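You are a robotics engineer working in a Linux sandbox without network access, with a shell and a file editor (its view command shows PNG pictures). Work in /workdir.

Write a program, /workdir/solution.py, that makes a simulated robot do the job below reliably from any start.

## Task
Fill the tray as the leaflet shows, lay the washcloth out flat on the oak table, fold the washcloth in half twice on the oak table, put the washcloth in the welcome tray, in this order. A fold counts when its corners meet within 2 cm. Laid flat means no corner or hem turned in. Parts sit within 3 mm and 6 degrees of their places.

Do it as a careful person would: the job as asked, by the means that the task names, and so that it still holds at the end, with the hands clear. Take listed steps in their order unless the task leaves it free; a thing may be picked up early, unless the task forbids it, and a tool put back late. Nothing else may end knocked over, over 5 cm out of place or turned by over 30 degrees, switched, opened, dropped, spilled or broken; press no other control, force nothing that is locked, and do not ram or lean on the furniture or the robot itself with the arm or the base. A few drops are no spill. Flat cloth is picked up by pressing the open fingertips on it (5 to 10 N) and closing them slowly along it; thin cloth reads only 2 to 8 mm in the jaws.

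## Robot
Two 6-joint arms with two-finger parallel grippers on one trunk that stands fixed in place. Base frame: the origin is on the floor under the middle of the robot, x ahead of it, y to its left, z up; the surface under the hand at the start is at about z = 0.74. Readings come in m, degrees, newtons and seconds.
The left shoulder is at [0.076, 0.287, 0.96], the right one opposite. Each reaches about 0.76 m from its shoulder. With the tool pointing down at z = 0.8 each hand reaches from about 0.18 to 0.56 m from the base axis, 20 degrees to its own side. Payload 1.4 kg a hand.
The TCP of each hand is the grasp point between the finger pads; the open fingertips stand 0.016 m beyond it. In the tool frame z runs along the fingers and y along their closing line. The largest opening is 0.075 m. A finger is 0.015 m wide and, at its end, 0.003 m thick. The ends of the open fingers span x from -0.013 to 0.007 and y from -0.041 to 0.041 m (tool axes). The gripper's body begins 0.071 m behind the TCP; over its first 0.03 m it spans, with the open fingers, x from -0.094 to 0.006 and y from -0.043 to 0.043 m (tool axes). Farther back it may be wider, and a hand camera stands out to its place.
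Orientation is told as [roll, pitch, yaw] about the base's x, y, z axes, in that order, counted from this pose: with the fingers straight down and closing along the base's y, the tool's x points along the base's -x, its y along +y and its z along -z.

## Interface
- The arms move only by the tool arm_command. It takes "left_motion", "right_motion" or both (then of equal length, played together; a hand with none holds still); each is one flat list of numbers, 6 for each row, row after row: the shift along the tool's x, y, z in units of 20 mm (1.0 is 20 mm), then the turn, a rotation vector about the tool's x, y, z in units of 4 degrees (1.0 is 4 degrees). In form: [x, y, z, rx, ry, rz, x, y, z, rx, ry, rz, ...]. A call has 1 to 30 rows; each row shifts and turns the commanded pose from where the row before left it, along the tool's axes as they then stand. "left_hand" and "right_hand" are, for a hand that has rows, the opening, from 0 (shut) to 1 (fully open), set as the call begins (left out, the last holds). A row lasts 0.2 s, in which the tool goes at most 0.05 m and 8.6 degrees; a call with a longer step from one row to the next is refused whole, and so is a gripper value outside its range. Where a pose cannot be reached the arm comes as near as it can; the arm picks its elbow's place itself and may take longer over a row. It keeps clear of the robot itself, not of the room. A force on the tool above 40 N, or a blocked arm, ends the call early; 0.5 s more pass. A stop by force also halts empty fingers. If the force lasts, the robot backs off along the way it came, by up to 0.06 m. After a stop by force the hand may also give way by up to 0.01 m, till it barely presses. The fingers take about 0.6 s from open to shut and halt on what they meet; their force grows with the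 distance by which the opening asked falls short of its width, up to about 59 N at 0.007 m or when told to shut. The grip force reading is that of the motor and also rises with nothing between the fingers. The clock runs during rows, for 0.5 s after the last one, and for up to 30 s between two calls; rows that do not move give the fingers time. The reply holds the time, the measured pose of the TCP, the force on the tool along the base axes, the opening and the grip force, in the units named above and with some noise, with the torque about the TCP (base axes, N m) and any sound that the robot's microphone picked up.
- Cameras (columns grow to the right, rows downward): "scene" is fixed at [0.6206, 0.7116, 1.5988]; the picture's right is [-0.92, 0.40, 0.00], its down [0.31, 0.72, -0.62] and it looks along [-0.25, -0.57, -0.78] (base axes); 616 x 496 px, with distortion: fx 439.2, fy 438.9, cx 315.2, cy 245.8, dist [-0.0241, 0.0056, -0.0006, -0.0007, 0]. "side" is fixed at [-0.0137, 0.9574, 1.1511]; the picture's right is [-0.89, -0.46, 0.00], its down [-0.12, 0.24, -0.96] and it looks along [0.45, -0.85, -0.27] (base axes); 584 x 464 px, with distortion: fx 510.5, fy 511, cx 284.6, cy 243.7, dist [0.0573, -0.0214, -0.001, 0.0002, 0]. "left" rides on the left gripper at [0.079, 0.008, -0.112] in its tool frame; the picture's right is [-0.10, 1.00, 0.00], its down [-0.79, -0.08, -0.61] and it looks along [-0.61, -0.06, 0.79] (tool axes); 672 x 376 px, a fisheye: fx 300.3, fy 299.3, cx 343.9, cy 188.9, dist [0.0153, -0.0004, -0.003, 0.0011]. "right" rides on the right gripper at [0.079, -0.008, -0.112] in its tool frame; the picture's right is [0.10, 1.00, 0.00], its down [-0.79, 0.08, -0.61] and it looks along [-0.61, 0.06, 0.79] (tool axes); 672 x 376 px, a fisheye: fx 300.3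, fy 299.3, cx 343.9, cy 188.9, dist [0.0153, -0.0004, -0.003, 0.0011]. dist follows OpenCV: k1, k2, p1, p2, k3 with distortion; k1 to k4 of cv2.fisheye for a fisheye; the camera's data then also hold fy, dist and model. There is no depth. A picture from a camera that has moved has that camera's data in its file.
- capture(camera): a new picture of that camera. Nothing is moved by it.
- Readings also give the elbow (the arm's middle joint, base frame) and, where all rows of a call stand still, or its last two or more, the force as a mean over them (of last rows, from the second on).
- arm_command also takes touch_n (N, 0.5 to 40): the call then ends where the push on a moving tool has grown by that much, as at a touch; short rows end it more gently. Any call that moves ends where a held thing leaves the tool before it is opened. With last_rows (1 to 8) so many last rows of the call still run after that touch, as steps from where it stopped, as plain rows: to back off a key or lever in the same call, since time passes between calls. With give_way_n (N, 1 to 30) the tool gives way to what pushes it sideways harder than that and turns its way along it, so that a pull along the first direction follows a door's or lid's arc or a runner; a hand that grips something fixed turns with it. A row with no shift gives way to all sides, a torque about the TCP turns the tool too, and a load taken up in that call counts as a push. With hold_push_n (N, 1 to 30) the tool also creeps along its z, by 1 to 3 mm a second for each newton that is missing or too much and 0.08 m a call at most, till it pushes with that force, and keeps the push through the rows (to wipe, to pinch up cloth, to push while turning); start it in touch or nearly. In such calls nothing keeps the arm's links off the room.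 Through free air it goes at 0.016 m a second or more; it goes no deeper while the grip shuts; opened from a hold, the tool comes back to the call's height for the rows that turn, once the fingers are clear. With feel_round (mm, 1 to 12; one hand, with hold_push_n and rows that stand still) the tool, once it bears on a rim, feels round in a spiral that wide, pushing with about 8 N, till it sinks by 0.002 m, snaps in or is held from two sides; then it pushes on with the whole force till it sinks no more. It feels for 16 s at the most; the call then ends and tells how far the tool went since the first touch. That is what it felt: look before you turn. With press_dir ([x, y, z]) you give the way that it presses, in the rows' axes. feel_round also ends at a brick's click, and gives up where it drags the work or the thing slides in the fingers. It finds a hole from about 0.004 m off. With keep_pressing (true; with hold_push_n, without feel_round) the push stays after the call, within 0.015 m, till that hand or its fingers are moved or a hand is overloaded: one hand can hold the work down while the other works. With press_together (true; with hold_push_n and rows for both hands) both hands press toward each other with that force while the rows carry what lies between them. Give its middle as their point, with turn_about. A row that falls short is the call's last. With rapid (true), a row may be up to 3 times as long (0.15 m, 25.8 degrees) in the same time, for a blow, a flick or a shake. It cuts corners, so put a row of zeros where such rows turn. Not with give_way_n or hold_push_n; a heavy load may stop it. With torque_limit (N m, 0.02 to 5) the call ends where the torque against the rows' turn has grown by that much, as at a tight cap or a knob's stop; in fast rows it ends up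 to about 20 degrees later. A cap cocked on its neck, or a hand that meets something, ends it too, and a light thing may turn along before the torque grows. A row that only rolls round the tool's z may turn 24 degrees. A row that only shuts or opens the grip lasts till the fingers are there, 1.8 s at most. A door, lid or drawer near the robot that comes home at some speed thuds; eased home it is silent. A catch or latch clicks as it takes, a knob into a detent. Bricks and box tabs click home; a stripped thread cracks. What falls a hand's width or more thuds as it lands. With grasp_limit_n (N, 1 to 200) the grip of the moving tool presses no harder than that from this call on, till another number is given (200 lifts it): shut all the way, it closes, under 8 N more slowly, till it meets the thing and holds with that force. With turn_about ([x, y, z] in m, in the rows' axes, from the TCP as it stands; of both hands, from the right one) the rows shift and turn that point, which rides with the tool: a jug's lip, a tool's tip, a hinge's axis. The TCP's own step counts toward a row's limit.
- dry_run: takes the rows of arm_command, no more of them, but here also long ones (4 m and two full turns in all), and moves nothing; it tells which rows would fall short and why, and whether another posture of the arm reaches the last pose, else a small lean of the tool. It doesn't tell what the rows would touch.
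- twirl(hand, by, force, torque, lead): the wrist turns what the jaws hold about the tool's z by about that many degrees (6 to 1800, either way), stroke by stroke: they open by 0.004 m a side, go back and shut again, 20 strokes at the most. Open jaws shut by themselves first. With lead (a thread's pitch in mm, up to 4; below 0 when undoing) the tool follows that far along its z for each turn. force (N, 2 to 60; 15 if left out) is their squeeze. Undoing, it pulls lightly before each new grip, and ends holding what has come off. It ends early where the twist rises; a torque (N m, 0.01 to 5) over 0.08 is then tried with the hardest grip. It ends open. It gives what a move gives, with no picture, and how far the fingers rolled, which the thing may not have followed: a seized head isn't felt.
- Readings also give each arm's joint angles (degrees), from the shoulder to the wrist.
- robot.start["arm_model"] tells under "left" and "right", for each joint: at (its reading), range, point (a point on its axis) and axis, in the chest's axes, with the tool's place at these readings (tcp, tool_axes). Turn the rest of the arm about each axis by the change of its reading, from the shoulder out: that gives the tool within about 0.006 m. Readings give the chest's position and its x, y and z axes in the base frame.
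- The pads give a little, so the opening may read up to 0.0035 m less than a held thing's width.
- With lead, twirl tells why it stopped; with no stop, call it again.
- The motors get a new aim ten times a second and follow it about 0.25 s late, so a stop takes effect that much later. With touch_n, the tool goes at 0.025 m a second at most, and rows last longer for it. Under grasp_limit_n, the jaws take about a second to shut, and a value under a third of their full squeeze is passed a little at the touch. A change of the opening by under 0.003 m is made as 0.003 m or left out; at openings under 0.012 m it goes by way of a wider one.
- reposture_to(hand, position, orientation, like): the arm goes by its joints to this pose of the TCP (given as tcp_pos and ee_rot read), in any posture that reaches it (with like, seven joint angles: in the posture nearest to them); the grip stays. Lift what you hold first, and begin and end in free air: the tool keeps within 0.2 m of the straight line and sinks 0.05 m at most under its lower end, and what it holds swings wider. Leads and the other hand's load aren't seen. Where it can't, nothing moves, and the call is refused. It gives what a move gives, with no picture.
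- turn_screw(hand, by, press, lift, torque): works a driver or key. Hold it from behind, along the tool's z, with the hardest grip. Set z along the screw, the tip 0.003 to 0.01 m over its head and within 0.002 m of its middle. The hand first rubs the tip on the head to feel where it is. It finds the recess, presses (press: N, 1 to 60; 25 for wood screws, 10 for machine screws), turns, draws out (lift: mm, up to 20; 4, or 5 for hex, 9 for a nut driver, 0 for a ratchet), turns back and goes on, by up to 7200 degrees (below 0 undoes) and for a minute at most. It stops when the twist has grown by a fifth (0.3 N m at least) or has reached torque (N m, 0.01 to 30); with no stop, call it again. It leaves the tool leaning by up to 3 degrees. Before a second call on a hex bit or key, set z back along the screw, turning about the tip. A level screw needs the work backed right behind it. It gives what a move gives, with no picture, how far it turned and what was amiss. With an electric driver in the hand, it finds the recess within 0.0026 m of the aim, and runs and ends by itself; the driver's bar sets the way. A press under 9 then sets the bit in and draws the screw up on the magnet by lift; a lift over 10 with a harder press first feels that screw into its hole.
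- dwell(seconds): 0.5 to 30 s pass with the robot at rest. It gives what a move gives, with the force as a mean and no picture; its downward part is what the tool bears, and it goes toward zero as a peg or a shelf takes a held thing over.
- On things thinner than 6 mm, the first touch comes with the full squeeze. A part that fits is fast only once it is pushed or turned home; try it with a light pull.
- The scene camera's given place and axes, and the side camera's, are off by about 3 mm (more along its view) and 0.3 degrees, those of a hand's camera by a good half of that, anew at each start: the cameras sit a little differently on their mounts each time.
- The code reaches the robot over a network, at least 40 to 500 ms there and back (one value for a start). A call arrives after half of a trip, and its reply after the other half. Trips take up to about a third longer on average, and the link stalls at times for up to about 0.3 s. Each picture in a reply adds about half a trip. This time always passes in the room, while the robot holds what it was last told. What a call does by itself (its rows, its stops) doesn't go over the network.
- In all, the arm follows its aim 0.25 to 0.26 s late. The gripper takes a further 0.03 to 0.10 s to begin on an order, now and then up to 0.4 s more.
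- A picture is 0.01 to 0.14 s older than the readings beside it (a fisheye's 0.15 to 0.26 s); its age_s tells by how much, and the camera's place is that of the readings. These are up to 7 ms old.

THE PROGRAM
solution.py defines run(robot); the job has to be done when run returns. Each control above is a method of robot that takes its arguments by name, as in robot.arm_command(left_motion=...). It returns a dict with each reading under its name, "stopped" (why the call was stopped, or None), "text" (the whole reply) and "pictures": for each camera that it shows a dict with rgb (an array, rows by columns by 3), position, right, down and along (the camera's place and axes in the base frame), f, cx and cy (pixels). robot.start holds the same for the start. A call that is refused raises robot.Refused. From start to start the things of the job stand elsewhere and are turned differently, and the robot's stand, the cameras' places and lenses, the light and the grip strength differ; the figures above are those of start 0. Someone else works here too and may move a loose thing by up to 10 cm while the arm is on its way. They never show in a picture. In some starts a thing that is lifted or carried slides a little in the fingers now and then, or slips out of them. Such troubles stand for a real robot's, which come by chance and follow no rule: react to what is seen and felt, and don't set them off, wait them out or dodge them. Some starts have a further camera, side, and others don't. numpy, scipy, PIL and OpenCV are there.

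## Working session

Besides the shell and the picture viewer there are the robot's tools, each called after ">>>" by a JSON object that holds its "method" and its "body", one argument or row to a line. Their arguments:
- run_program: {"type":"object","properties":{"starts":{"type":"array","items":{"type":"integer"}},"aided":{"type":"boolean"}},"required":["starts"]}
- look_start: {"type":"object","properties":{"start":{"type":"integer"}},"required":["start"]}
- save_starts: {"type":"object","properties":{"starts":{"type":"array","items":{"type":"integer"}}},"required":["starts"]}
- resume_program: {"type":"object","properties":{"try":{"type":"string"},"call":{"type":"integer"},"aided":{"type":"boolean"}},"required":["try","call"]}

Start 0 reads:
t: 0.0
left_tcp_pos: [0.2494, 0.1089, 1.0323]
left_ee_rot: [-0.7, 0.0, -0.2]
left_ft_force: [-0.7, -0.2, 1.1]
left_moment: [0.02, 0.0, -0.02]
left_gripper_width: 0.0752
left_grip_force: 0.1
left_joint angles: [39.0, 7.1, 0.0, 85.1, 87.4, 89.5, 38.9]
left_elbow: [0.101, 0.2667, 1.2221]
right_tcp_pos: [0.2999, -0.1458, 0.9846]
right_ee_rot: [0.5, -0.2, 0.1]
right_ft_force: [-0.3, 0.0, -0.7]
right_moment: [-0.01, -0.02, 0.0]
right_gripper_width: 0.0752
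right_grip_force: 0.2
right_joint angles: [28.3, 10.8, 0.0, 91.7, 77.1, 89.6, 28.2]
right_elbow: [0.121, -0.2671, 1.2191]
chest position: [-0.0001, -0.0001, 0.96]
chest axes: [[1.0, -0.0002, 0.0], [0.0002, 1.0, 0.0], [0.0, 0.0, 1.0]]
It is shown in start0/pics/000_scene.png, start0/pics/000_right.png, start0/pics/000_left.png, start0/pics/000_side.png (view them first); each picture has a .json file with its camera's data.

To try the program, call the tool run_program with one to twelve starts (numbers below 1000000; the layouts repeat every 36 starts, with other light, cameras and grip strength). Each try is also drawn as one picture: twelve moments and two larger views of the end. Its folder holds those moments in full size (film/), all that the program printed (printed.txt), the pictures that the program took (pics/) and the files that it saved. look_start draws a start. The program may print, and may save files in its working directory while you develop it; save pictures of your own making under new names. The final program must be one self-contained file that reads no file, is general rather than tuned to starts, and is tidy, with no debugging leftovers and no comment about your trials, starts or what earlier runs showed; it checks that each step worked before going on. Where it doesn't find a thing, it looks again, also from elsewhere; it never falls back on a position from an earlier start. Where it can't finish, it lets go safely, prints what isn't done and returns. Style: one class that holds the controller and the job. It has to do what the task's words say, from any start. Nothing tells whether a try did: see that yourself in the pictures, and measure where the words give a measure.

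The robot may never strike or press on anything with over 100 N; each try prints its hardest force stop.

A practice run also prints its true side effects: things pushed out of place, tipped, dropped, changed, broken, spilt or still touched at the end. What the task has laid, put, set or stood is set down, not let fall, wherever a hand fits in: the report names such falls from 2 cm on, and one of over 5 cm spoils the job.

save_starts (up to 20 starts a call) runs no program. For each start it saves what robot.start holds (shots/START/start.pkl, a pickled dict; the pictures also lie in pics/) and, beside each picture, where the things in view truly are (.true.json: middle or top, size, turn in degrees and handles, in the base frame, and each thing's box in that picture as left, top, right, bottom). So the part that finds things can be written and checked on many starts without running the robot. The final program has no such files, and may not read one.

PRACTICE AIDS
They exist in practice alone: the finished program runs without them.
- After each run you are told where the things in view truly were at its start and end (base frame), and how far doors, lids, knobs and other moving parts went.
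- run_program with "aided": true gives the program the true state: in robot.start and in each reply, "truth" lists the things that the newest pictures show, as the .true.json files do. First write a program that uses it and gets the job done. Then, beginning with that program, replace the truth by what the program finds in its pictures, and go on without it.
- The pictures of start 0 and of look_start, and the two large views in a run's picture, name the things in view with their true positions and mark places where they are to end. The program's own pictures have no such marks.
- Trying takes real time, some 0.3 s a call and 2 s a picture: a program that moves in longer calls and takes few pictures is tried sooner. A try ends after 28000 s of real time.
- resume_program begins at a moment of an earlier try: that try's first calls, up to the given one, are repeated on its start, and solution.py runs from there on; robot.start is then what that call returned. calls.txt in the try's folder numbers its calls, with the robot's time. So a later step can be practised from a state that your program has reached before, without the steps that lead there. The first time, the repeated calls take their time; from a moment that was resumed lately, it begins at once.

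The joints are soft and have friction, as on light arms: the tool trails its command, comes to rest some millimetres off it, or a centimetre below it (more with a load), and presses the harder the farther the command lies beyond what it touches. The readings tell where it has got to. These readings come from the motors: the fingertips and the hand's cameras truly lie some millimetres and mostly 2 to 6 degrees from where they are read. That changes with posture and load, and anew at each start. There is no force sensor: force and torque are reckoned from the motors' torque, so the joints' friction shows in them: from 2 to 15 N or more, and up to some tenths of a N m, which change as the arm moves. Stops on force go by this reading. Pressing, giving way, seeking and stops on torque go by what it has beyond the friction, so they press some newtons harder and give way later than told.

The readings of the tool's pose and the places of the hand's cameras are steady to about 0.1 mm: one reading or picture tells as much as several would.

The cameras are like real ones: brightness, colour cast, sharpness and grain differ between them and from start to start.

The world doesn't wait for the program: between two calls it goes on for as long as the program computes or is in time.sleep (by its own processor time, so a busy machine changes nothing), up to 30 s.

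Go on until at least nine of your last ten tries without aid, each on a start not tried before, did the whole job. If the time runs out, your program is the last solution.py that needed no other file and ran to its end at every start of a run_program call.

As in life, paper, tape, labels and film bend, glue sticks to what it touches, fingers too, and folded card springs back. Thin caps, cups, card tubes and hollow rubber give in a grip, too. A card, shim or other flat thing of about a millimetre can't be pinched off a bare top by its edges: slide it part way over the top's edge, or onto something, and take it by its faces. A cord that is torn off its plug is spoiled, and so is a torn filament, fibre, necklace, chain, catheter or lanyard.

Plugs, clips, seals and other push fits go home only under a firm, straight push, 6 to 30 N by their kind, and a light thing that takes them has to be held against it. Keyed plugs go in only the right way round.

```bash
cd /workdir; ls -laR . | head -50; for f in start0/pics/*.json; do echo $f; cat $f; echo; done; nproc; free -g; python3 -c "import cv2, scipy, numpy, sys; print(cv2.__version__, scipy.__version__, numpy.__version__, sys.version)"
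```

```text
.:
total 16
drwxr-xr-x  4 agent agent 4096 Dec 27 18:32 .
drwxr-xr-x 22 root  root  4096 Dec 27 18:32 ..
drwxr-xr-x  2 agent agent 4096 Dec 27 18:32 pics
drwxr-xr-x  3 agent agent 4096 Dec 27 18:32 start0

./pics:
total 8
drwxr-xr-x 2 agent agent 4096 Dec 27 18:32 .
drwxr-xr-x 4 agent agent 4096 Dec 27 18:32 ..

./start0:
total 12
drwxr-xr-x 3 agent agent 4096 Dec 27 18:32 .
drwxr-xr-x 4 agent agent 4096 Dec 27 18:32 ..
drwxr-xr-x 2 agent agent 4096 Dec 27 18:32 pics

./start0/pics:
total 1608
drwxr-xr-x 2 agent agent   4096 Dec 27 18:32 .
drwxr-xr-x 3 agent agent   4096 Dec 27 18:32 ..
-rw-r--r-- 1 agent agent    276 Jan  1  1970 000_left.json
-rw-r--r-- 1 agent agent 404536 Jan  1  1970 000_left.png
-rw-r--r-- 1 agent agent    275 Jan  1  1970 000_right.json
-rw-r--r-- 1 agent agent 364198 Jan  1  1970 000_right.png
-rw-r--r-- 1 agent agent    277 Jan  1  1970 000_scene.json
-rw-r--r-- 1 agent agent 446776 Jan  1  1970 000_scene.png
-rw-r--r-- 1 agent agent    278 Jan  1  1970 000_side.json
-rw-r--r-- 1 agent agent 399218 Jan  1  1970 000_side.png
start0/pics/000_left.json
{"position": [0.1697, 0.1191, 1.1442], "right": [0.0987, 0.9951, -0.0124], "down": [0.7866, -0.0704, 0.6135], "along": [0.6095, -0.0703, -0.7896], "f": 300.3, "cx": 343.9, "cy": 188.9, "fy": 299.3, "dist": [0.0153, -0.0004, -0.003, 0.0011], "model": "fisheye", "age_s": 0.202}
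start0/pics/000_right.json
{"position": [0.2205, -0.1551, 1.0969], "right": [-0.1005, 0.9949, 0.0085], "down": [0.7851, 0.0741, 0.6149], "along": [0.6111, 0.0685, -0.7886], "f": 300.3, "cx": 343.9, "cy": 188.9, "fy": 299.3, "dist": [0.0153, -0.0004, -0.003, 0.0011], "model": "fisheye", "age_s": 0.189}
start0/pics/000_scene.json
{"position": [0.6206, 0.7116, 1.5988], "right": [-0.9181, 0.3965, 0.0], "down": [0.3096, 0.717, -0.6246], "along": [-0.2476, -0.5734, -0.7809], "f": 439.2, "cx": 315.2, "cy": 245.8, "fy": 438.9, "dist": [-0.0241, 0.0056, -0.0006, -0.0007, 0], "model": "radial", "age_s": 0.029}
start0/pics/000_side.json
{"position": [-0.0137, 0.9574, 1.1511], "right": [-0.8861, -0.4635, 0.0], "down": [-0.1246, 0.2382, -0.9632], "along": [0.4464, -0.8535, -0.2688], "f": 510.5, "cx": 284.6, "cy": 243.7, "fy": 511.0, "dist": [0.0573, -0.0214, -0.001, 0.0002, 0], "model": "radial", "age_s": 0.043}
2
               total        used        free      shared  buff/cache   available
Mem:               3           0           3           0           0           3
Swap:              0           0           0
4.12.0 1.16.1 2.3.5 3.13.15 (main, Aug  5 2026, 12:25:43) [GCC 15.3.0]
```

View /workdir/start0/pics/000_scene.png

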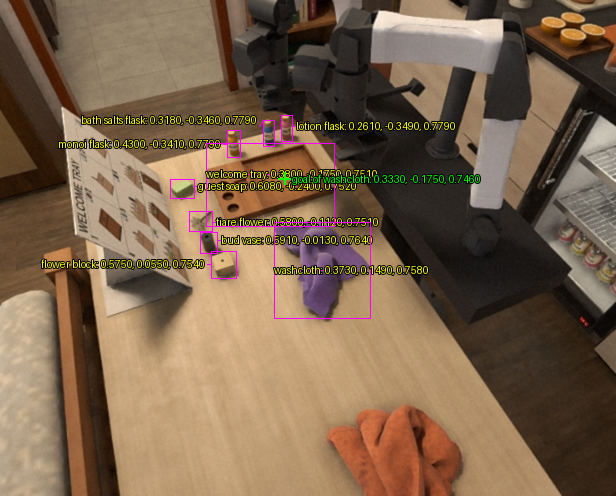

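View /workdir/start0/pics/000_right.png

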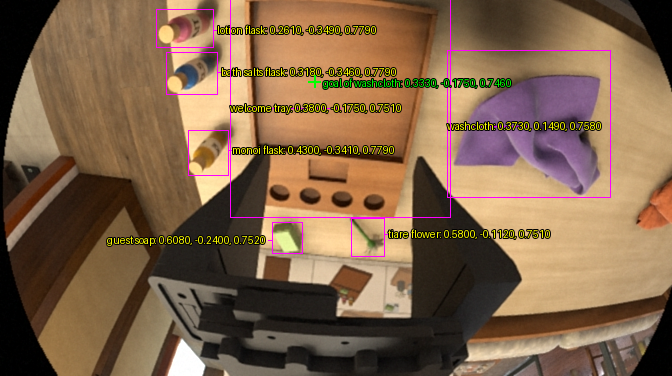

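View /workdir/start0/pics/000_left.png

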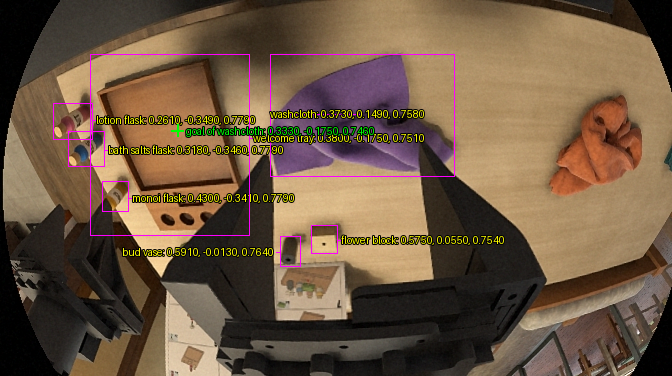

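View /workdir/start0/pics/000_side.png

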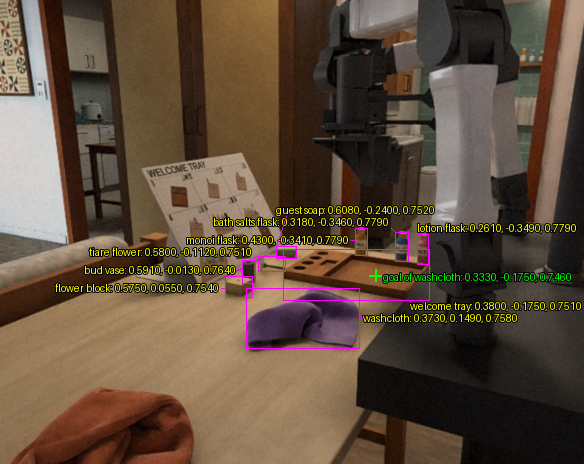

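>>> {"method": "save_starts", "body": {
  "starts": [0,1,2,3,4,5,6,7,8,9,10,11,12,13,14,15,16,17,18,19]
}}

```text
shots/0: start.pkl, pics/000_scene.true.json, pics/000_right.true.json, pics/000_left.true.json, pics/000_side.true.json
shots/1: start.pkl, pics/000_scene.true.json, pics/000_right.true.json, pics/000_left.true.json, pics/000_side.true.json
shots/2: start.pkl, pics/000_scene.true.json, pics/000_right.true.json, pics/000_left.true.json, pics/000_side.true.json
shots/3: start.pkl, pics/000_scene.true.json, pics/000_right.true.json, pics/000_left.true.json, pics/000_side.true.json
shots/4: start.pkl, pics/000_scene.true.json, pics/000_right.true.json, pics/000_left.true.json, pics/000_side.true.json
shots/5: start.pkl, pics/000_scene.true.json, pics/000_right.true.json, pics/000_left.true.json, pics/000_side.true.json
shots/6: start.pkl, pics/000_scene.true.json, pics/000_right.true.json, pics/000_left.true.json, pics/000_side.true.json
shots/7: start.pkl, pics/000_scene.true.json, pics/000_right.true.json, pics/000_left.true.json, pics/000_side.true.json
shots/8: start.pkl, pics/000_scene.true.json, pics/000_right.true.json, pics/000_left.true.json, pics/000_side.true.json
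shots/9: start.pkl, pics/000_scene.true.json, pics/000_right.true.json, pics/000_left.true.json, pics/000_side.true.json
shots/10: start.pkl, pics/000_scene.true.json, pics/000_right.true.json, pics/000_left.true.json, pics/000_side.true.json
shots/11: start.pkl, pics/000_scene.true.json, pics/000_right.true.json, pics/000_left.true.json, pics/000_side.true.json
shots/12: start.pkl, pics/000_scene.true.json, pics/000_right.true.json, pics/000_left.true.json, pics/000_side.true.json
shots/13: start.pkl, pics/000_scene.true.json, pics/000_right.true.json, pics/000_left.true.json, pics/000_side.true.json
shots/14: start.pkl, pics/000_scene.true.json, pics/000_right.true.json, pics/000_left.true.json, pics/000_side.true.json
shots/15: start.pkl, pics/000_scene.true.json, pics/000_right.true.json, pics/000_left.true.json, pics/000_side.true.json
shots/16: start.pkl, pics/000_scene.true.json, pics/000_right.true.json, pics/000_left.true.json, pics/000_side.true.json
shots/17: start.pkl, pics/000_scene.true.json, pics/000_right.true.json, pics/000_left.true.json, pics/000_side.true.json
shots/18: start.pkl, pics/000_scene.true.json, pics/000_right.true.json, pics/000_left.true.json, pics/000_side.true.json
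shots/19: start.pkl, pics/000_scene.true.json, pics/000_right.true.json, pics/000_left.true.json, pics/000_side.true.json
```

```bash
cd /workdir; ls -R shots/0; cat shots/0/pics/000_scene.true.json; echo; python3 -c "
import pickle
s=pickle.load(open('shots/0/start.pkl','rb'))
for k,v in s.items():
    if k=='pictures':
        for c,p in v.items(): print(c,{a:(b.shape if hasattr(b,'shape') else b) for a,b in p.items()})
    else: print(k,':',v)
"
```

```text
shots/0:
pics
start.pkl

shots/0/pics:
000_left.json
000_left.png
000_left.true.json
000_right.json
000_right.png
000_right.true.json
000_scene.json
000_scene.png
000_scene.true.json
000_side.json
000_side.png
000_side.true.json
{"time_s": 0.0, "things": [{"name": "monoi flask", "centre": [0.43, -0.341, 0.779], "size": [0.03, 0.03, 0.078], "yaw": -104.0, "tilt": 0, "foot_top_z": [0.74, 0.818], "box": [227, 130, 240, 157]}, {"name": "lotion flask", "centre": [0.261, -0.349, 0.779], "size": [0.03, 0.03, 0.078], "yaw": 59.0, "tilt": 0, "foot_top_z": [0.74, 0.818], "box": [281, 115, 292, 141]}, {"name": "bath salts flask", "centre": [0.318, -0.346, 0.779], "size": [0.03, 0.03, 0.078], "yaw": 75.0, "tilt": 0, "foot_top_z": [0.74, 0.818], "box": [263, 120, 274, 146]}, {"name": "guest soap", "centre": [0.608, -0.24, 0.752], "size": [0.052, 0.032, 0.024], "yaw": -160.0, "tilt": 0, "foot_top_z": [0.74, 0.764], "box": [170, 179, 194, 198]}, {"name": "bud vase", "centre": [0.591, -0.013, 0.764], "size": [0.03, 0.03, 0.048], "yaw": -142.0, "tilt": 0, "foot_top_z": [0.74, 0.788], "box": [200, 232, 217, 253]}, {"name": "tiare flower", "centre": [0.58, -0.112, 0.751], "size": [0.042, 0.042, 0.067], "yaw": 138.0, "tilt": 75, "foot_top_z": [0.718, 0.784], "box": [189, 211, 212, 231]}, {"name": "washcloth", "centre": [0.373, 0.149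, 0.758], "corners": [[0.413, 0.277, 0.749], [0.255, 0.192, 0.743], [0.316, 0.027, 0.754], [0.427, -0.003, 0.754]], "top_z": 0.795, "own_corners": [[0.385, 0.245, 0.743], [0.411, 0.144, 0.743], [0.427, -0.003, 0.754], [0.255, 0.192, 0.743]], "lies_open": 0.38, "box": [274, 222, 370, 318]}, {"name": "oak table", "top": [0.525, 0.375, 0.74], "size": [1.53, 0.68], "yaw": -90.0}, {"name": "welcome tray", "top": [0.333, -0.175, 0.746], "size": [0.196, 0.192], "yaw": -90.0}, {"name": "welcome tray", "centre": [0.38, -0.175, 0.751], "size": [0.21, 0.3, 0.022], "yaw": -90.0, "tilt": 0, "foot_top_z": [0.74, 0.762], "box": [206, 143, 334, 226]}, {"name": "flower block", "centre": [0.575, 0.055, 0.754], "size": [0.044, 0.044, 0.028], "yaw": -90.0, "tilt": 0, "foot_top_z": [0.74, 0.768], "box": [211, 251, 236, 278]}]}
stopped : None
text : t: 0.0
left_tcp_pos: [0.2494, 0.1089, 1.0323]
left_ee_rot: [-0.7, 0.0, -0.2]
left_ft_force: [-0.7, -0.2, 1.1]
left_moment: [0.02, 0.0, -0.02]
left_gripper_width: 0.0752
left_grip_force: 0.1
left_joint angles: [39.0, 7.1, 0.0, 85.1, 87.4, 89.5, 38.9]
left_elbow: [0.101, 0.2667, 1.2221]
right_tcp_pos: [0.2999, -0.1458, 0.9846]
right_ee_rot: [0.5, -0.2, 0.1]
right_ft_force: [-0.3, 0.0, -0.7]
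right_moment: [-0.01, -0.02, 0.0]
right_gripper_width: 0.0752
right_grip_force: 0.2
right_joint angles: [28.3, 10.8, 0.0, 91.7, 77.1, 89.6, 28.2]
right_elbow: [0.121, -0.2671, 1.2191]
chest position: [-0.0001, -0.0001, 0.96]
chest axes: [[1.0, -0.0002, 0.0], [0.0002, 1.0, 0.0], [0.0, 0.0, 1.0]]
t : 0.0
left_tcp_pos : [0.2494, 0.1089, 1.0323]
left_ee_rot : [-0.7, 0.0, -0.2]
left_ft_force : [-0.7, -0.2, 1.1]
left_moment : [0.02, 0.0, -0.02]
left_gripper_width : 0.0752
left_grip_force : 0.1
left_joint angles : [39.0, 7.1, 0.0, 85.1, 87.4, 89.5, 38.9]
left_elbow : [0.101, 0.2667, 1.2221]
right_tcp_pos : [0.2999, -0.1458, 0.9846]
right_ee_rot : [0.5, -0.2, 0.1]
right_ft_force : [-0.3, 0.0, -0.7]
right_moment : [-0.01, -0.02, 0.0]
right_gripper_width : 0.0752
right_grip_force : 0.2
right_joint angles : [28.3, 10.8, 0.0, 91.7, 77.1, 89.6, 28.2]
right_elbow : [0.121, -0.2671, 1.2191]
chest position : [-0.0001, -0.0001, 0.96]
chest axes : [[1.0, -0.0002, 0.0], [0.0002, 1.0, 0.0], [0.0, 0.0, 1.0]]
scene {'position': (3,), 'right': (3,), 'down': (3,), 'along': (3,), 'f': 439.2, 'cx': 315.2, 'cy': 245.8, 'fy': 438.9, 'dist': (5,), 'model': 'radial', 'age_s': 0.029, 'rgb': (496, 616, 3)}
right {'position': (3,), 'right': (3,), 'down': (3,), 'along': (3,), 'f': 300.3, 'cx': 343.9, 'cy': 188.9, 'fy': 299.3, 'dist': (4,), 'model': 'fisheye', 'age_s': 0.189, 'rgb': (376, 672, 3)}
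left {'position': (3,), 'right': (3,), 'down': (3,), 'along': (3,), 'f': 300.3, 'cx': 343.9, 'cy': 188.9, 'fy': 299.3, 'dist': (4,), 'model': 'fisheye', 'age_s': 0.202, 'rgb': (376, 672, 3)}
side {'position': (3,), 'right': (3,), 'down': (3,), 'along': (3,), 'f': 510.5, 'cx': 284.6, 'cy': 243.7, 'fy': 511.0, 'dist': (5,), 'model': 'radial', 'age_s': 0.043, 'rgb': (464, 584, 3)}
arm_model : {'left': {'at': [39.02, 7.12, 0.0, 85.06, 87.36, 89.49, 38.86], 'range': [[-148.0, 173.0], [-88.0, 118.0], [0.0, 0.0], [2.0, 175.0], [-88.0, 88.0], [2.0, 178.0], [-118.0, 118.0]], 'point': [[0.06, 0.3, -0.0409], [0.0755, 0.2874, 0.0], [0.0755, 0.2874, 0.0], [0.101, 0.2668, 0.262], [0.2929, 0.1112, 0.3126], [0.3241, 0.086, 0.2389], [0.2934, 0.1104, 0.2033]], 'axis': [[0.0, 0.0, -1.0], [0.6296, 0.7769, 0.0], [0.0, 0.0, 0.0], [0.6296, 0.7769, 0.0], [0.6296, 0.7769, 0.0], [0.7769, -0.6296, 0.008], [-0.0006, 0.0119, 0.9999]], 'slides': [False, False, False, False, False, False, False], 'tcp': [0.2495, 0.109, 0.0723], 'tool_axes': [[-1.0, 0.0028, -0.0007], [0.0028, 0.9999, -0.0119], [0.0006, -0.0119, -0.9999]]}, 'right': {'at': [28.33, 10.77, 0.0, 91.74, 77.08, 89.59, 28.24], 'range': [[-148.0, 173.0], [-88.0, 118.0], [0.0, 0.0], [2.0, 175.0], [-88.0, 88.0], [2.0, 178.0], [-118.0, 118.0]], 'point': [[0.06, -0.3, -0.0409], [0.0776, -0.2905, 0.0], [0.0776, -0.2905, 0.0], [0.121, -0.2671, 0.2593], [0.343, -0.1474, 0.2648], [0.3782, -0.1284, 0.1911], [0.3436, -0.1468, 0.1555]], 'axis': [[0.0, 0.0, 1.0], [-0.4745, 0.8802, 0.0], [0.0, 0.0, 0.0], [-0.4745, 0.8802, 0.0], [-0.4745, 0.8802, 0.0], [-0.8802, -0.4745, -0.007], [0.0028, 0.0096, -1.0]], 'slides': [False, False, False, False, False, False, False], 'tcp': [0.2999, -0.1456, 0.0244], 'tool_axes': [[-1.0, -0.0016, -0.0028], [-0.0016, 1.0, 0.0096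], [0.0028, 0.0096, -1.0]]}}
```

>>> {"method": "save_starts", "body": {
  "starts": [20,21,22,23,24,25,26,27,28,29,30,31,32,33,34,35]
}}

```text
shots/20: start.pkl, pics/000_scene.true.json, pics/000_right.true.json, pics/000_left.true.json, pics/000_side.true.json
shots/21: start.pkl, pics/000_scene.true.json, pics/000_right.true.json, pics/000_left.true.json, pics/000_side.true.json
shots/22: start.pkl, pics/000_scene.true.json, pics/000_right.true.json, pics/000_left.true.json, pics/000_side.true.json
shots/23: start.pkl, pics/000_scene.true.json, pics/000_right.true.json, pics/000_left.true.json, pics/000_side.true.json
shots/24: start.pkl, pics/000_scene.true.json, pics/000_right.true.json, pics/000_left.true.json, pics/000_side.true.json
shots/25: start.pkl, pics/000_scene.true.json, pics/000_right.true.json, pics/000_left.true.json, pics/000_side.true.json
shots/26: start.pkl, pics/000_scene.true.json, pics/000_right.true.json, pics/000_left.true.json, pics/000_side.true.json
shots/27: start.pkl, pics/000_scene.true.json, pics/000_right.true.json, pics/000_left.true.json, pics/000_side.true.json
shots/28: start.pkl, pics/000_scene.true.json, pics/000_right.true.json, pics/000_left.true.json, pics/000_side.true.json
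shots/29: start.pkl, pics/000_scene.true.json, pics/000_right.true.json, pics/000_left.true.json, pics/000_side.true.json
shots/30: start.pkl, pics/000_scene.true.json, pics/000_right.true.json, pics/000_left.true.json, pics/000_side.true.json
shots/31: start.pkl, pics/000_scene.true.json, pics/000_right.true.json, pics/000_left.true.json, pics/000_side.true.json
shots/32: start.pkl, pics/000_scene.true.json, pics/000_right.true.json, pics/000_left.true.json, pics/000_side.true.json
shots/33: start.pkl, pics/000_scene.true.json, pics/000_right.true.json, pics/000_left.true.json, pics/000_side.true.json
shots/34: start.pkl, pics/000_scene.true.json, pics/000_right.true.json, pics/000_left.true.json, pics/000_side.true.json
shots/35: start.pkl, pics/000_scene.true.json, pics/000_right.true.json, pics/000_left.true.json, pics/000_side.true.json
```

```bash
cd /workdir; mkdir -p dev v; cat > dev/common.py <<'E'
import pickle, json, numpy as np, cv2, glob, os
def start(i): return pickle.load(open(f'/workdir/shots/{i}/start.pkl','rb'))
def truth(i):
    d={}
    for f in sorted(glob.glob(f'/workdir/shots/{i}/pics/*.true.json')):
        for t in json.load(open(f))['things']:
            k=t['name']+(' top' if 'top' in t else '')
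            d.setdefault(k,t)
    return d
def save(name,rgb): cv2.imwrite('/workdir/v/'+name,cv2.cvtColor(np.ascontiguousarray(rgb).astype(np.uint8),cv2.COLOR_RGB2BGR))
def grid(ims,cols):
    h=max(i.shape[0] for i in ims); w=max(i.shape[1] for i in ims)
    rows=(len(ims)+cols-1)//cols
    g=np.zeros((rows*h,cols*w,3),np.uint8)
    for k,i in enumerate(ims):
        if i.ndim==2: i=np.dstack([i]*3)
        g[k//cols*h:k//cols*h+i.shape[0],k%cols*w:k%cols*w+i.shape[1]]=i
    return g
def label(im,s,p=(4,16)):
    im=np.ascontiguousarray(im).copy()
    cv2.putText(im,str(s),p,cv2.FONT_HERSHEY_SIMPLEX,0.55,(0,0,0),3);cv2.putText(im,str(s),p,cv2.FONT_HERSHEY_SIMPLEX,0.55,(255,255,0),1);return im
E
cd dev; python3 -c "
from common import *
for i in range(36):
    s=start(i);T=truth(i)
    print(i,list(s['pictures']),s['pictures']['scene']['position'],s['chest position'],s['left_tcp_pos'],s['right_tcp_pos'])
    if i<8:
      for k,t in T.items():
        print('    ',k,t.get('centre',t.get('top')),t.get('size'),t.get('yaw'),t.get('tilt'),t.get('lies_open',''))
for g in range(4):
    save(f'scenes{g}.png',grid([label(start(i)['pictures']['scene']['rgb'],i) for i in range(9*g,9*g+9)],3))
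"
```

```text
0 ['scene', 'right', 'left', 'side'] [0.6206 0.7116 1.5988] [-0.0001, -0.0001, 0.96] [0.2494, 0.1089, 1.0323] [0.2999, -0.1458, 0.9846]
     monoi flask [0.43, -0.341, 0.779] [0.03, 0.03, 0.078] -104.0 0 
     lotion flask [0.261, -0.349, 0.779] [0.03, 0.03, 0.078] 59.0 0 
     bath salts flask [0.318, -0.346, 0.779] [0.03, 0.03, 0.078] 75.0 0 
     guest soap [0.608, -0.24, 0.752] [0.052, 0.032, 0.024] -160.0 0 
     bud vase [0.591, -0.013, 0.764] [0.03, 0.03, 0.048] -142.0 0 
     tiare flower [0.58, -0.112, 0.751] [0.042, 0.042, 0.067] 138.0 75 
     washcloth [0.373, 0.149, 0.758] None None None 0.38
     oak table top [0.525, 0.375, 0.74] [1.53, 0.68] -90.0 None 
     welcome tray top [0.333, -0.175, 0.746] [0.196, 0.192] -90.0 None 
     welcome tray [0.38, -0.175, 0.751] [0.21, 0.3, 0.022] -90.0 0 
     flower block [0.575, 0.055, 0.754] [0.044, 0.044, 0.028] -90.0 0 
1 ['scene', 'right', 'left', 'side'] [-0.2507  0.8257  2.3052] [0.0001, 0.0, 0.9599] [0.2627, 0.0722, 1.0234] [0.2417, -0.485, 1.0107]
     monoi flask [0.455, -0.381, 0.779] [0.03, 0.03, 0.078] 1.0 0 
     lotion flask [0.398, -0.388, 0.779] [0.03, 0.03, 0.078] -7.0 0 
     bath salts flask [0.281, -0.31, 0.779] [0.03, 0.03, 0.078] -104.0 0 
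     guest soap [0.535, -0.388, 0.752] [0.052, 0.032, 0.024] -165.0 0 
     bud vase [0.626, -0.401, 0.764] [0.03, 0.03, 0.048] -44.0 0 
     tiare flower [0.675, 0.135, 0.751] [0.042, 0.042, 0.067] -84.0 75 
     washcloth [0.449, 0.02, 0.758] None None None 0.33
     oak table top [0.625, 0.325, 0.74] [1.53, 0.68] -90.0 None 
     welcome tray top [0.433, -0.225, 0.746] [0.196, 0.192] -90.0 None 
2 ['scene', 'right', 'left', 'side'] [ 0.9071 -0.4303  1.6108] [-0.0, -0.0002, 0.9601] [0.2736, 0.0154, 0.9849] [0.2071, -0.5155, 1.0326]
     monoi flask [0.57, -0.413, 0.779] [0.03, 0.03, 0.078] -4.0 0 
     lotion flask [0.284, -0.101, 0.779] [0.03, 0.03, 0.078] 36.0 0 
     bath salts flask [0.321, -0.497, 0.779] [0.03, 0.03, 0.078] 110.0 0 
     guest soap [0.409, -0.483, 0.752] [0.052, 0.032, 0.024] -86.0 0 
     bud vase [0.503, -0.156, 0.764] [0.03, 0.03, 0.048] 74.0 0 
     tiare flower [0.622, -0.193, 0.751] [0.042, 0.042, 0.067] -72.0 75 
     washcloth [0.376, -0.016, 0.758] None None None 0.34
     oak table top [0.525, 0.225, 0.74] [1.53, 0.68] -90.0 None 
     welcome tray top [0.333, -0.325, 0.746] [0.196, 0.192] -90.0 None 
     welcome tray [0.38, -0.325, 0.751] [0.21, 0.3, 0.022] -90.0 0 
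     flower block [0.575, -0.095, 0.754] [0.044, 0.044, 0.028] -90.0 0 
3 ['scene', 'right', 'left', 'side'] [0.7125 0.5974 1.5714] [-0.0, -0.0001, 0.9599] [0.2689, 0.0353, 0.9841] [0.2227, -0.5002, 1.0094]
     monoi flask [0.4, -0.434, 0.779] [0.03, 0.03, 0.078] -123.0 0 
     lotion flask [0.262, -0.445, 0.779] [0.03, 0.03, 0.078] -99.0 0 
     bath salts flask [0.325, -0.434, 0.779] [0.03, 0.03, 0.078] -59.0 0 
     guest soap [0.528, -0.428, 0.752] [0.052, 0.032, 0.024] -97.0 0 
     bud vase [0.577, -0.147, 0.764] [0.03, 0.03, 0.048] 54.0 0 
     tiare flower [0.489, 0.011, 0.751] [0.042, 0.042, 0.067] -36.0 75 
     washcloth [0.308, 0.011, 0.76] None None None 0.35
     oak table top [0.525, 0.275, 0.74] [1.53, 0.68] -90.0 None 
     welcome tray top [0.333, -0.275, 0.746] [0.196, 0.192] -90.0 None 
     flower block [0.53, -0.051, 0.754] [0.044, 0.044, 0.028] -88.0 0 
     welcome tray [0.38, -0.275, 0.751] [0.21, 0.3, 0.022] -90.0 0 
4 ['scene', 'right', 'left', 'side'] [ 0.6119 -0.6186  1.6297] [0.0, -0.0, 0.96] [0.2989, 0.1487, 0.9848] [0.2722, -0.449, 0.9834]
     monoi flask [0.482, -0.322, 0.779] [0.03, 0.03, 0.078] -116.0 0 
     lotion flask [0.284, -0.327, 0.779] [0.03, 0.03, 0.078] 47.0 0 
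     bath salts flask [0.586, -0.181, 0.779] [0.03, 0.03, 0.078] -97.0 0 
     guest soap [0.6, -0.246, 0.752] [0.052, 0.032, 0.024] 117.0 0 
     bud vase [0.61, -0.025, 0.764] [0.03, 0.03, 0.048] 6.0 0 
     tiare flower [0.448, 0.105, 0.751] [0.042, 0.042, 0.067] 158.0 75 
     washcloth [0.33, 0.167, 0.76] None None None 0.34
     oak table top [0.525, 0.375, 0.74] [1.53, 0.68] -90.0 None 
     welcome tray top [0.333, -0.175, 0.746] [0.196, 0.192] -90.0 None 
     flower block [0.575, 0.055, 0.754] [0.044, 0.044, 0.028] -90.0 0 
     welcome tray [0.38, -0.175, 0.751] [0.21, 0.3, 0.022] -90.0 0 
5 ['scene', 'right', 'left', 'side'] [ 0.3195 -0.8827  1.4183] [-0.0002, 0.0, 0.9599] [0.2711, 0.0267, 0.9844] [0.2188, -0.5047, 1.0124]
     monoi flask [0.403, -0.437, 0.779] [0.03, 0.03, 0.078] 129.0 0 
     lotion flask [0.49, -0.491, 0.779] [0.03, 0.03, 0.078] 2.0 0 
     bath salts flask [0.331, -0.432, 0.779] [0.03, 0.03, 0.078] -39.0 0 
     guest soap [0.68, -0.304, 0.752] [0.052, 0.032, 0.024] 71.0 0 
     bud vase [0.564, -0.43, 0.764] [0.03, 0.03, 0.048] -63.0 0 
     tiare flower [0.55, 0.136, 0.751] [0.042, 0.042, 0.067] 125.0 75 
     washcloth [0.429, 0.045, 0.757] None None None 0.38
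     oak table top [0.625, 0.275, 0.74] [1.53, 0.68] -90.0 None 
     welcome tray top [0.433, -0.275, 0.746] [0.196, 0.192] -90.0 None 
     welcome tray [0.48, -0.275, 0.751] [0.21, 0.3, 0.022] -90.0 0 
6 ['scene', 'right', 'left', 'side'] [1.0893 0.269  1.5725] [-0.0001, 0.0, 0.9601] [0.3164, 0.1097, 0.9849] [0.2455, -0.4815, 0.9831]
     monoi flask [0.647, -0.222, 0.779] [0.03, 0.03, 0.078] -163.0 0 
     lotion flask [0.302, -0.368, 0.779] [0.03, 0.03, 0.078] -32.0 0 
     bath salts flask [0.414, -0.389, 0.779] [0.03, 0.03, 0.078] -121.0 0 
     guest soap [0.527, -0.38, 0.752] [0.052, 0.032, 0.024] 150.0 0 
     bud vase [0.632, -0.35, 0.764] [0.03, 0.03, 0.048] 82.0 0 
     tiare flower [0.48, 0.033, 0.751] [0.042, 0.042, 0.067] 137.0 75 
     washcloth [0.425, 0.037, 0.763] None None None 0.24
     oak table top [0.575, 0.325, 0.74] [1.53, 0.68] -90.0 None 
     welcome tray top [0.383, -0.225, 0.746] [0.196, 0.192] -90.0 None 
     flower block [0.625, 0.005, 0.754] [0.044, 0.044, 0.028] -90.0 0 
     welcome tray [0.43, -0.225, 0.751] [0.21, 0.3, 0.022] -90.0 0 
7 ['scene', 'right', 'left', 'side'] [1.0201 0.0779 1.5853] [-0.0002, 0.0001, 0.9599] [0.2721, 0.0367, 0.9848] [0.2041, -0.5173, 0.9846]
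     monoi flask [0.418, -0.475, 0.779] [0.03, 0.03, 0.078] 124.0 0 
     lotion flask [0.335, -0.492, 0.779] [0.03, 0.03, 0.078] 41.0 0 
     bath salts flask [0.207, -0.476, 0.779] [0.03, 0.03, 0.078] 10.0 0 
     guest soap [0.583, -0.286, 0.752] [0.052, 0.032, 0.024] 68.0 0 
     bud vase [0.463, -0.084, 0.764] [0.03, 0.03, 0.048] -96.0 0 
     tiare flower [0.527, 0.096, 0.751] [0.042, 0.042, 0.067] 52.0 75 
     washcloth [0.313, 0.0, 0.763] None None None 0.24
     oak table top [0.525, 0.225, 0.74] [1.53, 0.68] -90.0 None 
     welcome tray top [0.333, -0.325, 0.746] [0.196, 0.192] -90.0 None 
     welcome tray [0.38, -0.325, 0.751] [0.21, 0.3, 0.022] -90.0 0 
     flower block [0.575, -0.095, 0.754] [0.044, 0.044, 0.028] -90.0 0 
8 ['scene', 'right', 'left', 'side'] [1.1849 0.3477 1.9252] [0.0, -0.0001, 0.9599] [0.2748, 0.0254, 0.9846] [0.2126, -0.5039, 1.0236]
9 ['scene', 'right', 'left', 'side'] [0.9731 0.4    1.5494] [0.0, -0.0002, 0.96] [0.3157, 0.1119, 0.9845] [0.2977, -0.1494, 0.9845]
10 ['scene', 'right', 'left', 'side'] [ 0.2552 -0.6038  1.6801] [0.0, -0.0, 0.9599] [0.2625, 0.0827, 1.0204] [0.2949, -0.1573, 1.0116]
11 ['scene', 'right', 'left', 'side'] [ 1.078  -0.0161  1.5719] [-0.0, 0.0001, 0.9601] [0.313, 0.1135, 0.985] [0.2536, -0.4707, 0.9831]
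12 ['scene', 'right', 'left', 'side'] [ 0.8896 -0.6606  1.4277] [-0.0, 0.0001, 0.96] [0.2411, 0.1277, 1.0343] [0.2816, -0.4371, 0.9823]
13 ['scene', 'right', 'left', 'side'] [ 0.8739 -0.3972  1.6662] [-0.0001, -0.0, 0.96] [0.263, 0.0797, 0.9844] [0.2583, -0.4669, 1.0229]
14 ['scene', 'right', 'left', 'side'] [0.9833 0.0673 1.6968] [0.0001, -0.0002, 0.9599] [0.2899, 0.1658, 1.0257] [0.2884, -0.4222, 0.9829]
15 ['scene', 'right', 'left', 'side'] [ 0.6538 -0.824   1.4179] [0.0, -0.0001, 0.9601] [0.2656, 0.0627, 1.0141] [0.2134, -0.5128, 0.9841]
16 ['scene', 'right', 'left', 'side'] [1.0044 0.3282 1.6316] [0.0001, 0.0, 0.9598] [0.3192, 0.1002, 0.9848] [0.2962, -0.1537, 1.0292]
17 ['scene', 'right', 'left', 'side'] [0.775  0.7692 1.4584] [0.0, 0.0, 0.9601] [0.3064, 0.1335, 0.9845] [0.2622, -0.4604, 0.9808]
18 ['scene', 'right', 'left', 'side'] [-0.0199 -1.1568  2.1725] [0.0001, -0.0, 0.96] [0.2635, 0.0711, 0.9847] [0.2383, -0.491, 0.9832]
19 ['scene', 'right', 'left', 'side'] [ 0.6984 -0.5054  1.6796] [-0.0001, 0.0001, 0.96] [0.3018, 0.1422, 0.9846] [0.2615, -0.4601, 1.0216]
20 ['scene', 'right', 'left', 'side'] [0.9914 0.5593 2.0097] [0.0, 0.0, 0.96] [0.2892, 0.1695, 0.9846] [0.2745, -0.4421, 0.9844]
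21 ['scene', 'right', 'left', 'side'] [ 0.0479 -0.9422  1.6884] [-0.0, 0.0, 0.96] [0.2996, 0.1439, 1.0212] [0.2485, -0.1093, 1.0252]
22 ['scene', 'right', 'left', 'side'] [ 0.9151 -0.4756  1.6433] [0.0001, -0.0002, 0.96] [0.3056, 0.1389, 0.9844] [0.2545, -0.4767, 1.0103]
23 ['scene', 'right', 'left', 'side'] [1.1273 0.2644 1.4945] [0.0001, -0.0, 0.96] [0.2688, 0.0545, 0.9848] [0.2208, -0.5101, 0.9833]
24 ['scene', 'right', 'left', 'side'] [1.1948 0.4847 1.3961] [0.0, -0.0, 0.9601] [0.2968, 0.152, 0.9845] [0.2585, -0.4672, 0.9836]
25 ['scene', 'right', 'left', 'side'] [ 0.1115 -0.8021  1.4569] [-0.0, -0.0001, 0.96] [0.3188, 0.1059, 0.9843] [0.3154, -0.2366, 1.0255]
26 ['scene', 'right', 'left', 'side'] [ 0.2844 -0.5869  1.6676] [0.0002, -0.0, 0.9601] [0.2614, 0.0814, 1.0242] [0.3062, -0.1331, 1.0135]
27 ['scene', 'right', 'left', 'side'] [ 0.8901 -0.4348  1.5596] [0.0001, -0.0001, 0.9601] [0.2482, 0.1117, 1.0268] [0.3053, -0.1325, 0.9841]
28 ['scene', 'right', 'left', 'side'] [ 0.3501 -0.781   1.5738] [0.0001, -0.0001, 0.9599] [0.2622, 0.081, 0.9845] [0.2328, -0.4949, 0.9827]
29 ['scene', 'right', 'left', 'side'] [0.9511 0.4058 1.6196] [0.0, 0.0002, 0.9601] [0.2625, 0.0733, 0.9847] [0.2922, -0.1613, 1.0269]
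30 ['scene', 'right', 'left', 'side'] [1.0047 0.2454 1.6544] [-0.0, 0.0, 0.9599] [0.2495, 0.1083, 1.015] [0.2485, -0.476, 0.9826]
31 ['scene', 'right', 'left', 'side'] [ 0.0249 -1.0485  2.2584] [-0.0002, 0.0002, 0.9598] [0.265, 0.0711, 0.9845] [0.2402, -0.4896, 1.0037]
32 ['scene', 'right', 'left', 'side'] [0.8952 0.6763 1.4372] [-0.0001, -0.0002, 0.9601] [0.3032, 0.1382, 1.0216] [0.3206, -0.1014, 0.9842]
33 ['scene', 'right', 'left', 'side'] [0.8654 0.5696 1.6058] [0.0001, -0.0002, 0.9602] [0.3127, 0.1226, 0.9841] [0.3029, -0.1381, 0.9843]
34 ['scene', 'right', 'left', 'side'] [1.1066 0.2032 1.5442] [0.0001, 0.0, 0.96] [0.2718, 0.0358, 0.9849] [0.2228, -0.5068, 0.9838]
35 ['scene', 'right', 'left', 'side'] [0.16   0.6888 1.5709] [-0.0, 0.0, 0.96] [0.2606, 0.0703, 0.9847] [0.2529, -0.4759, 0.983]
```

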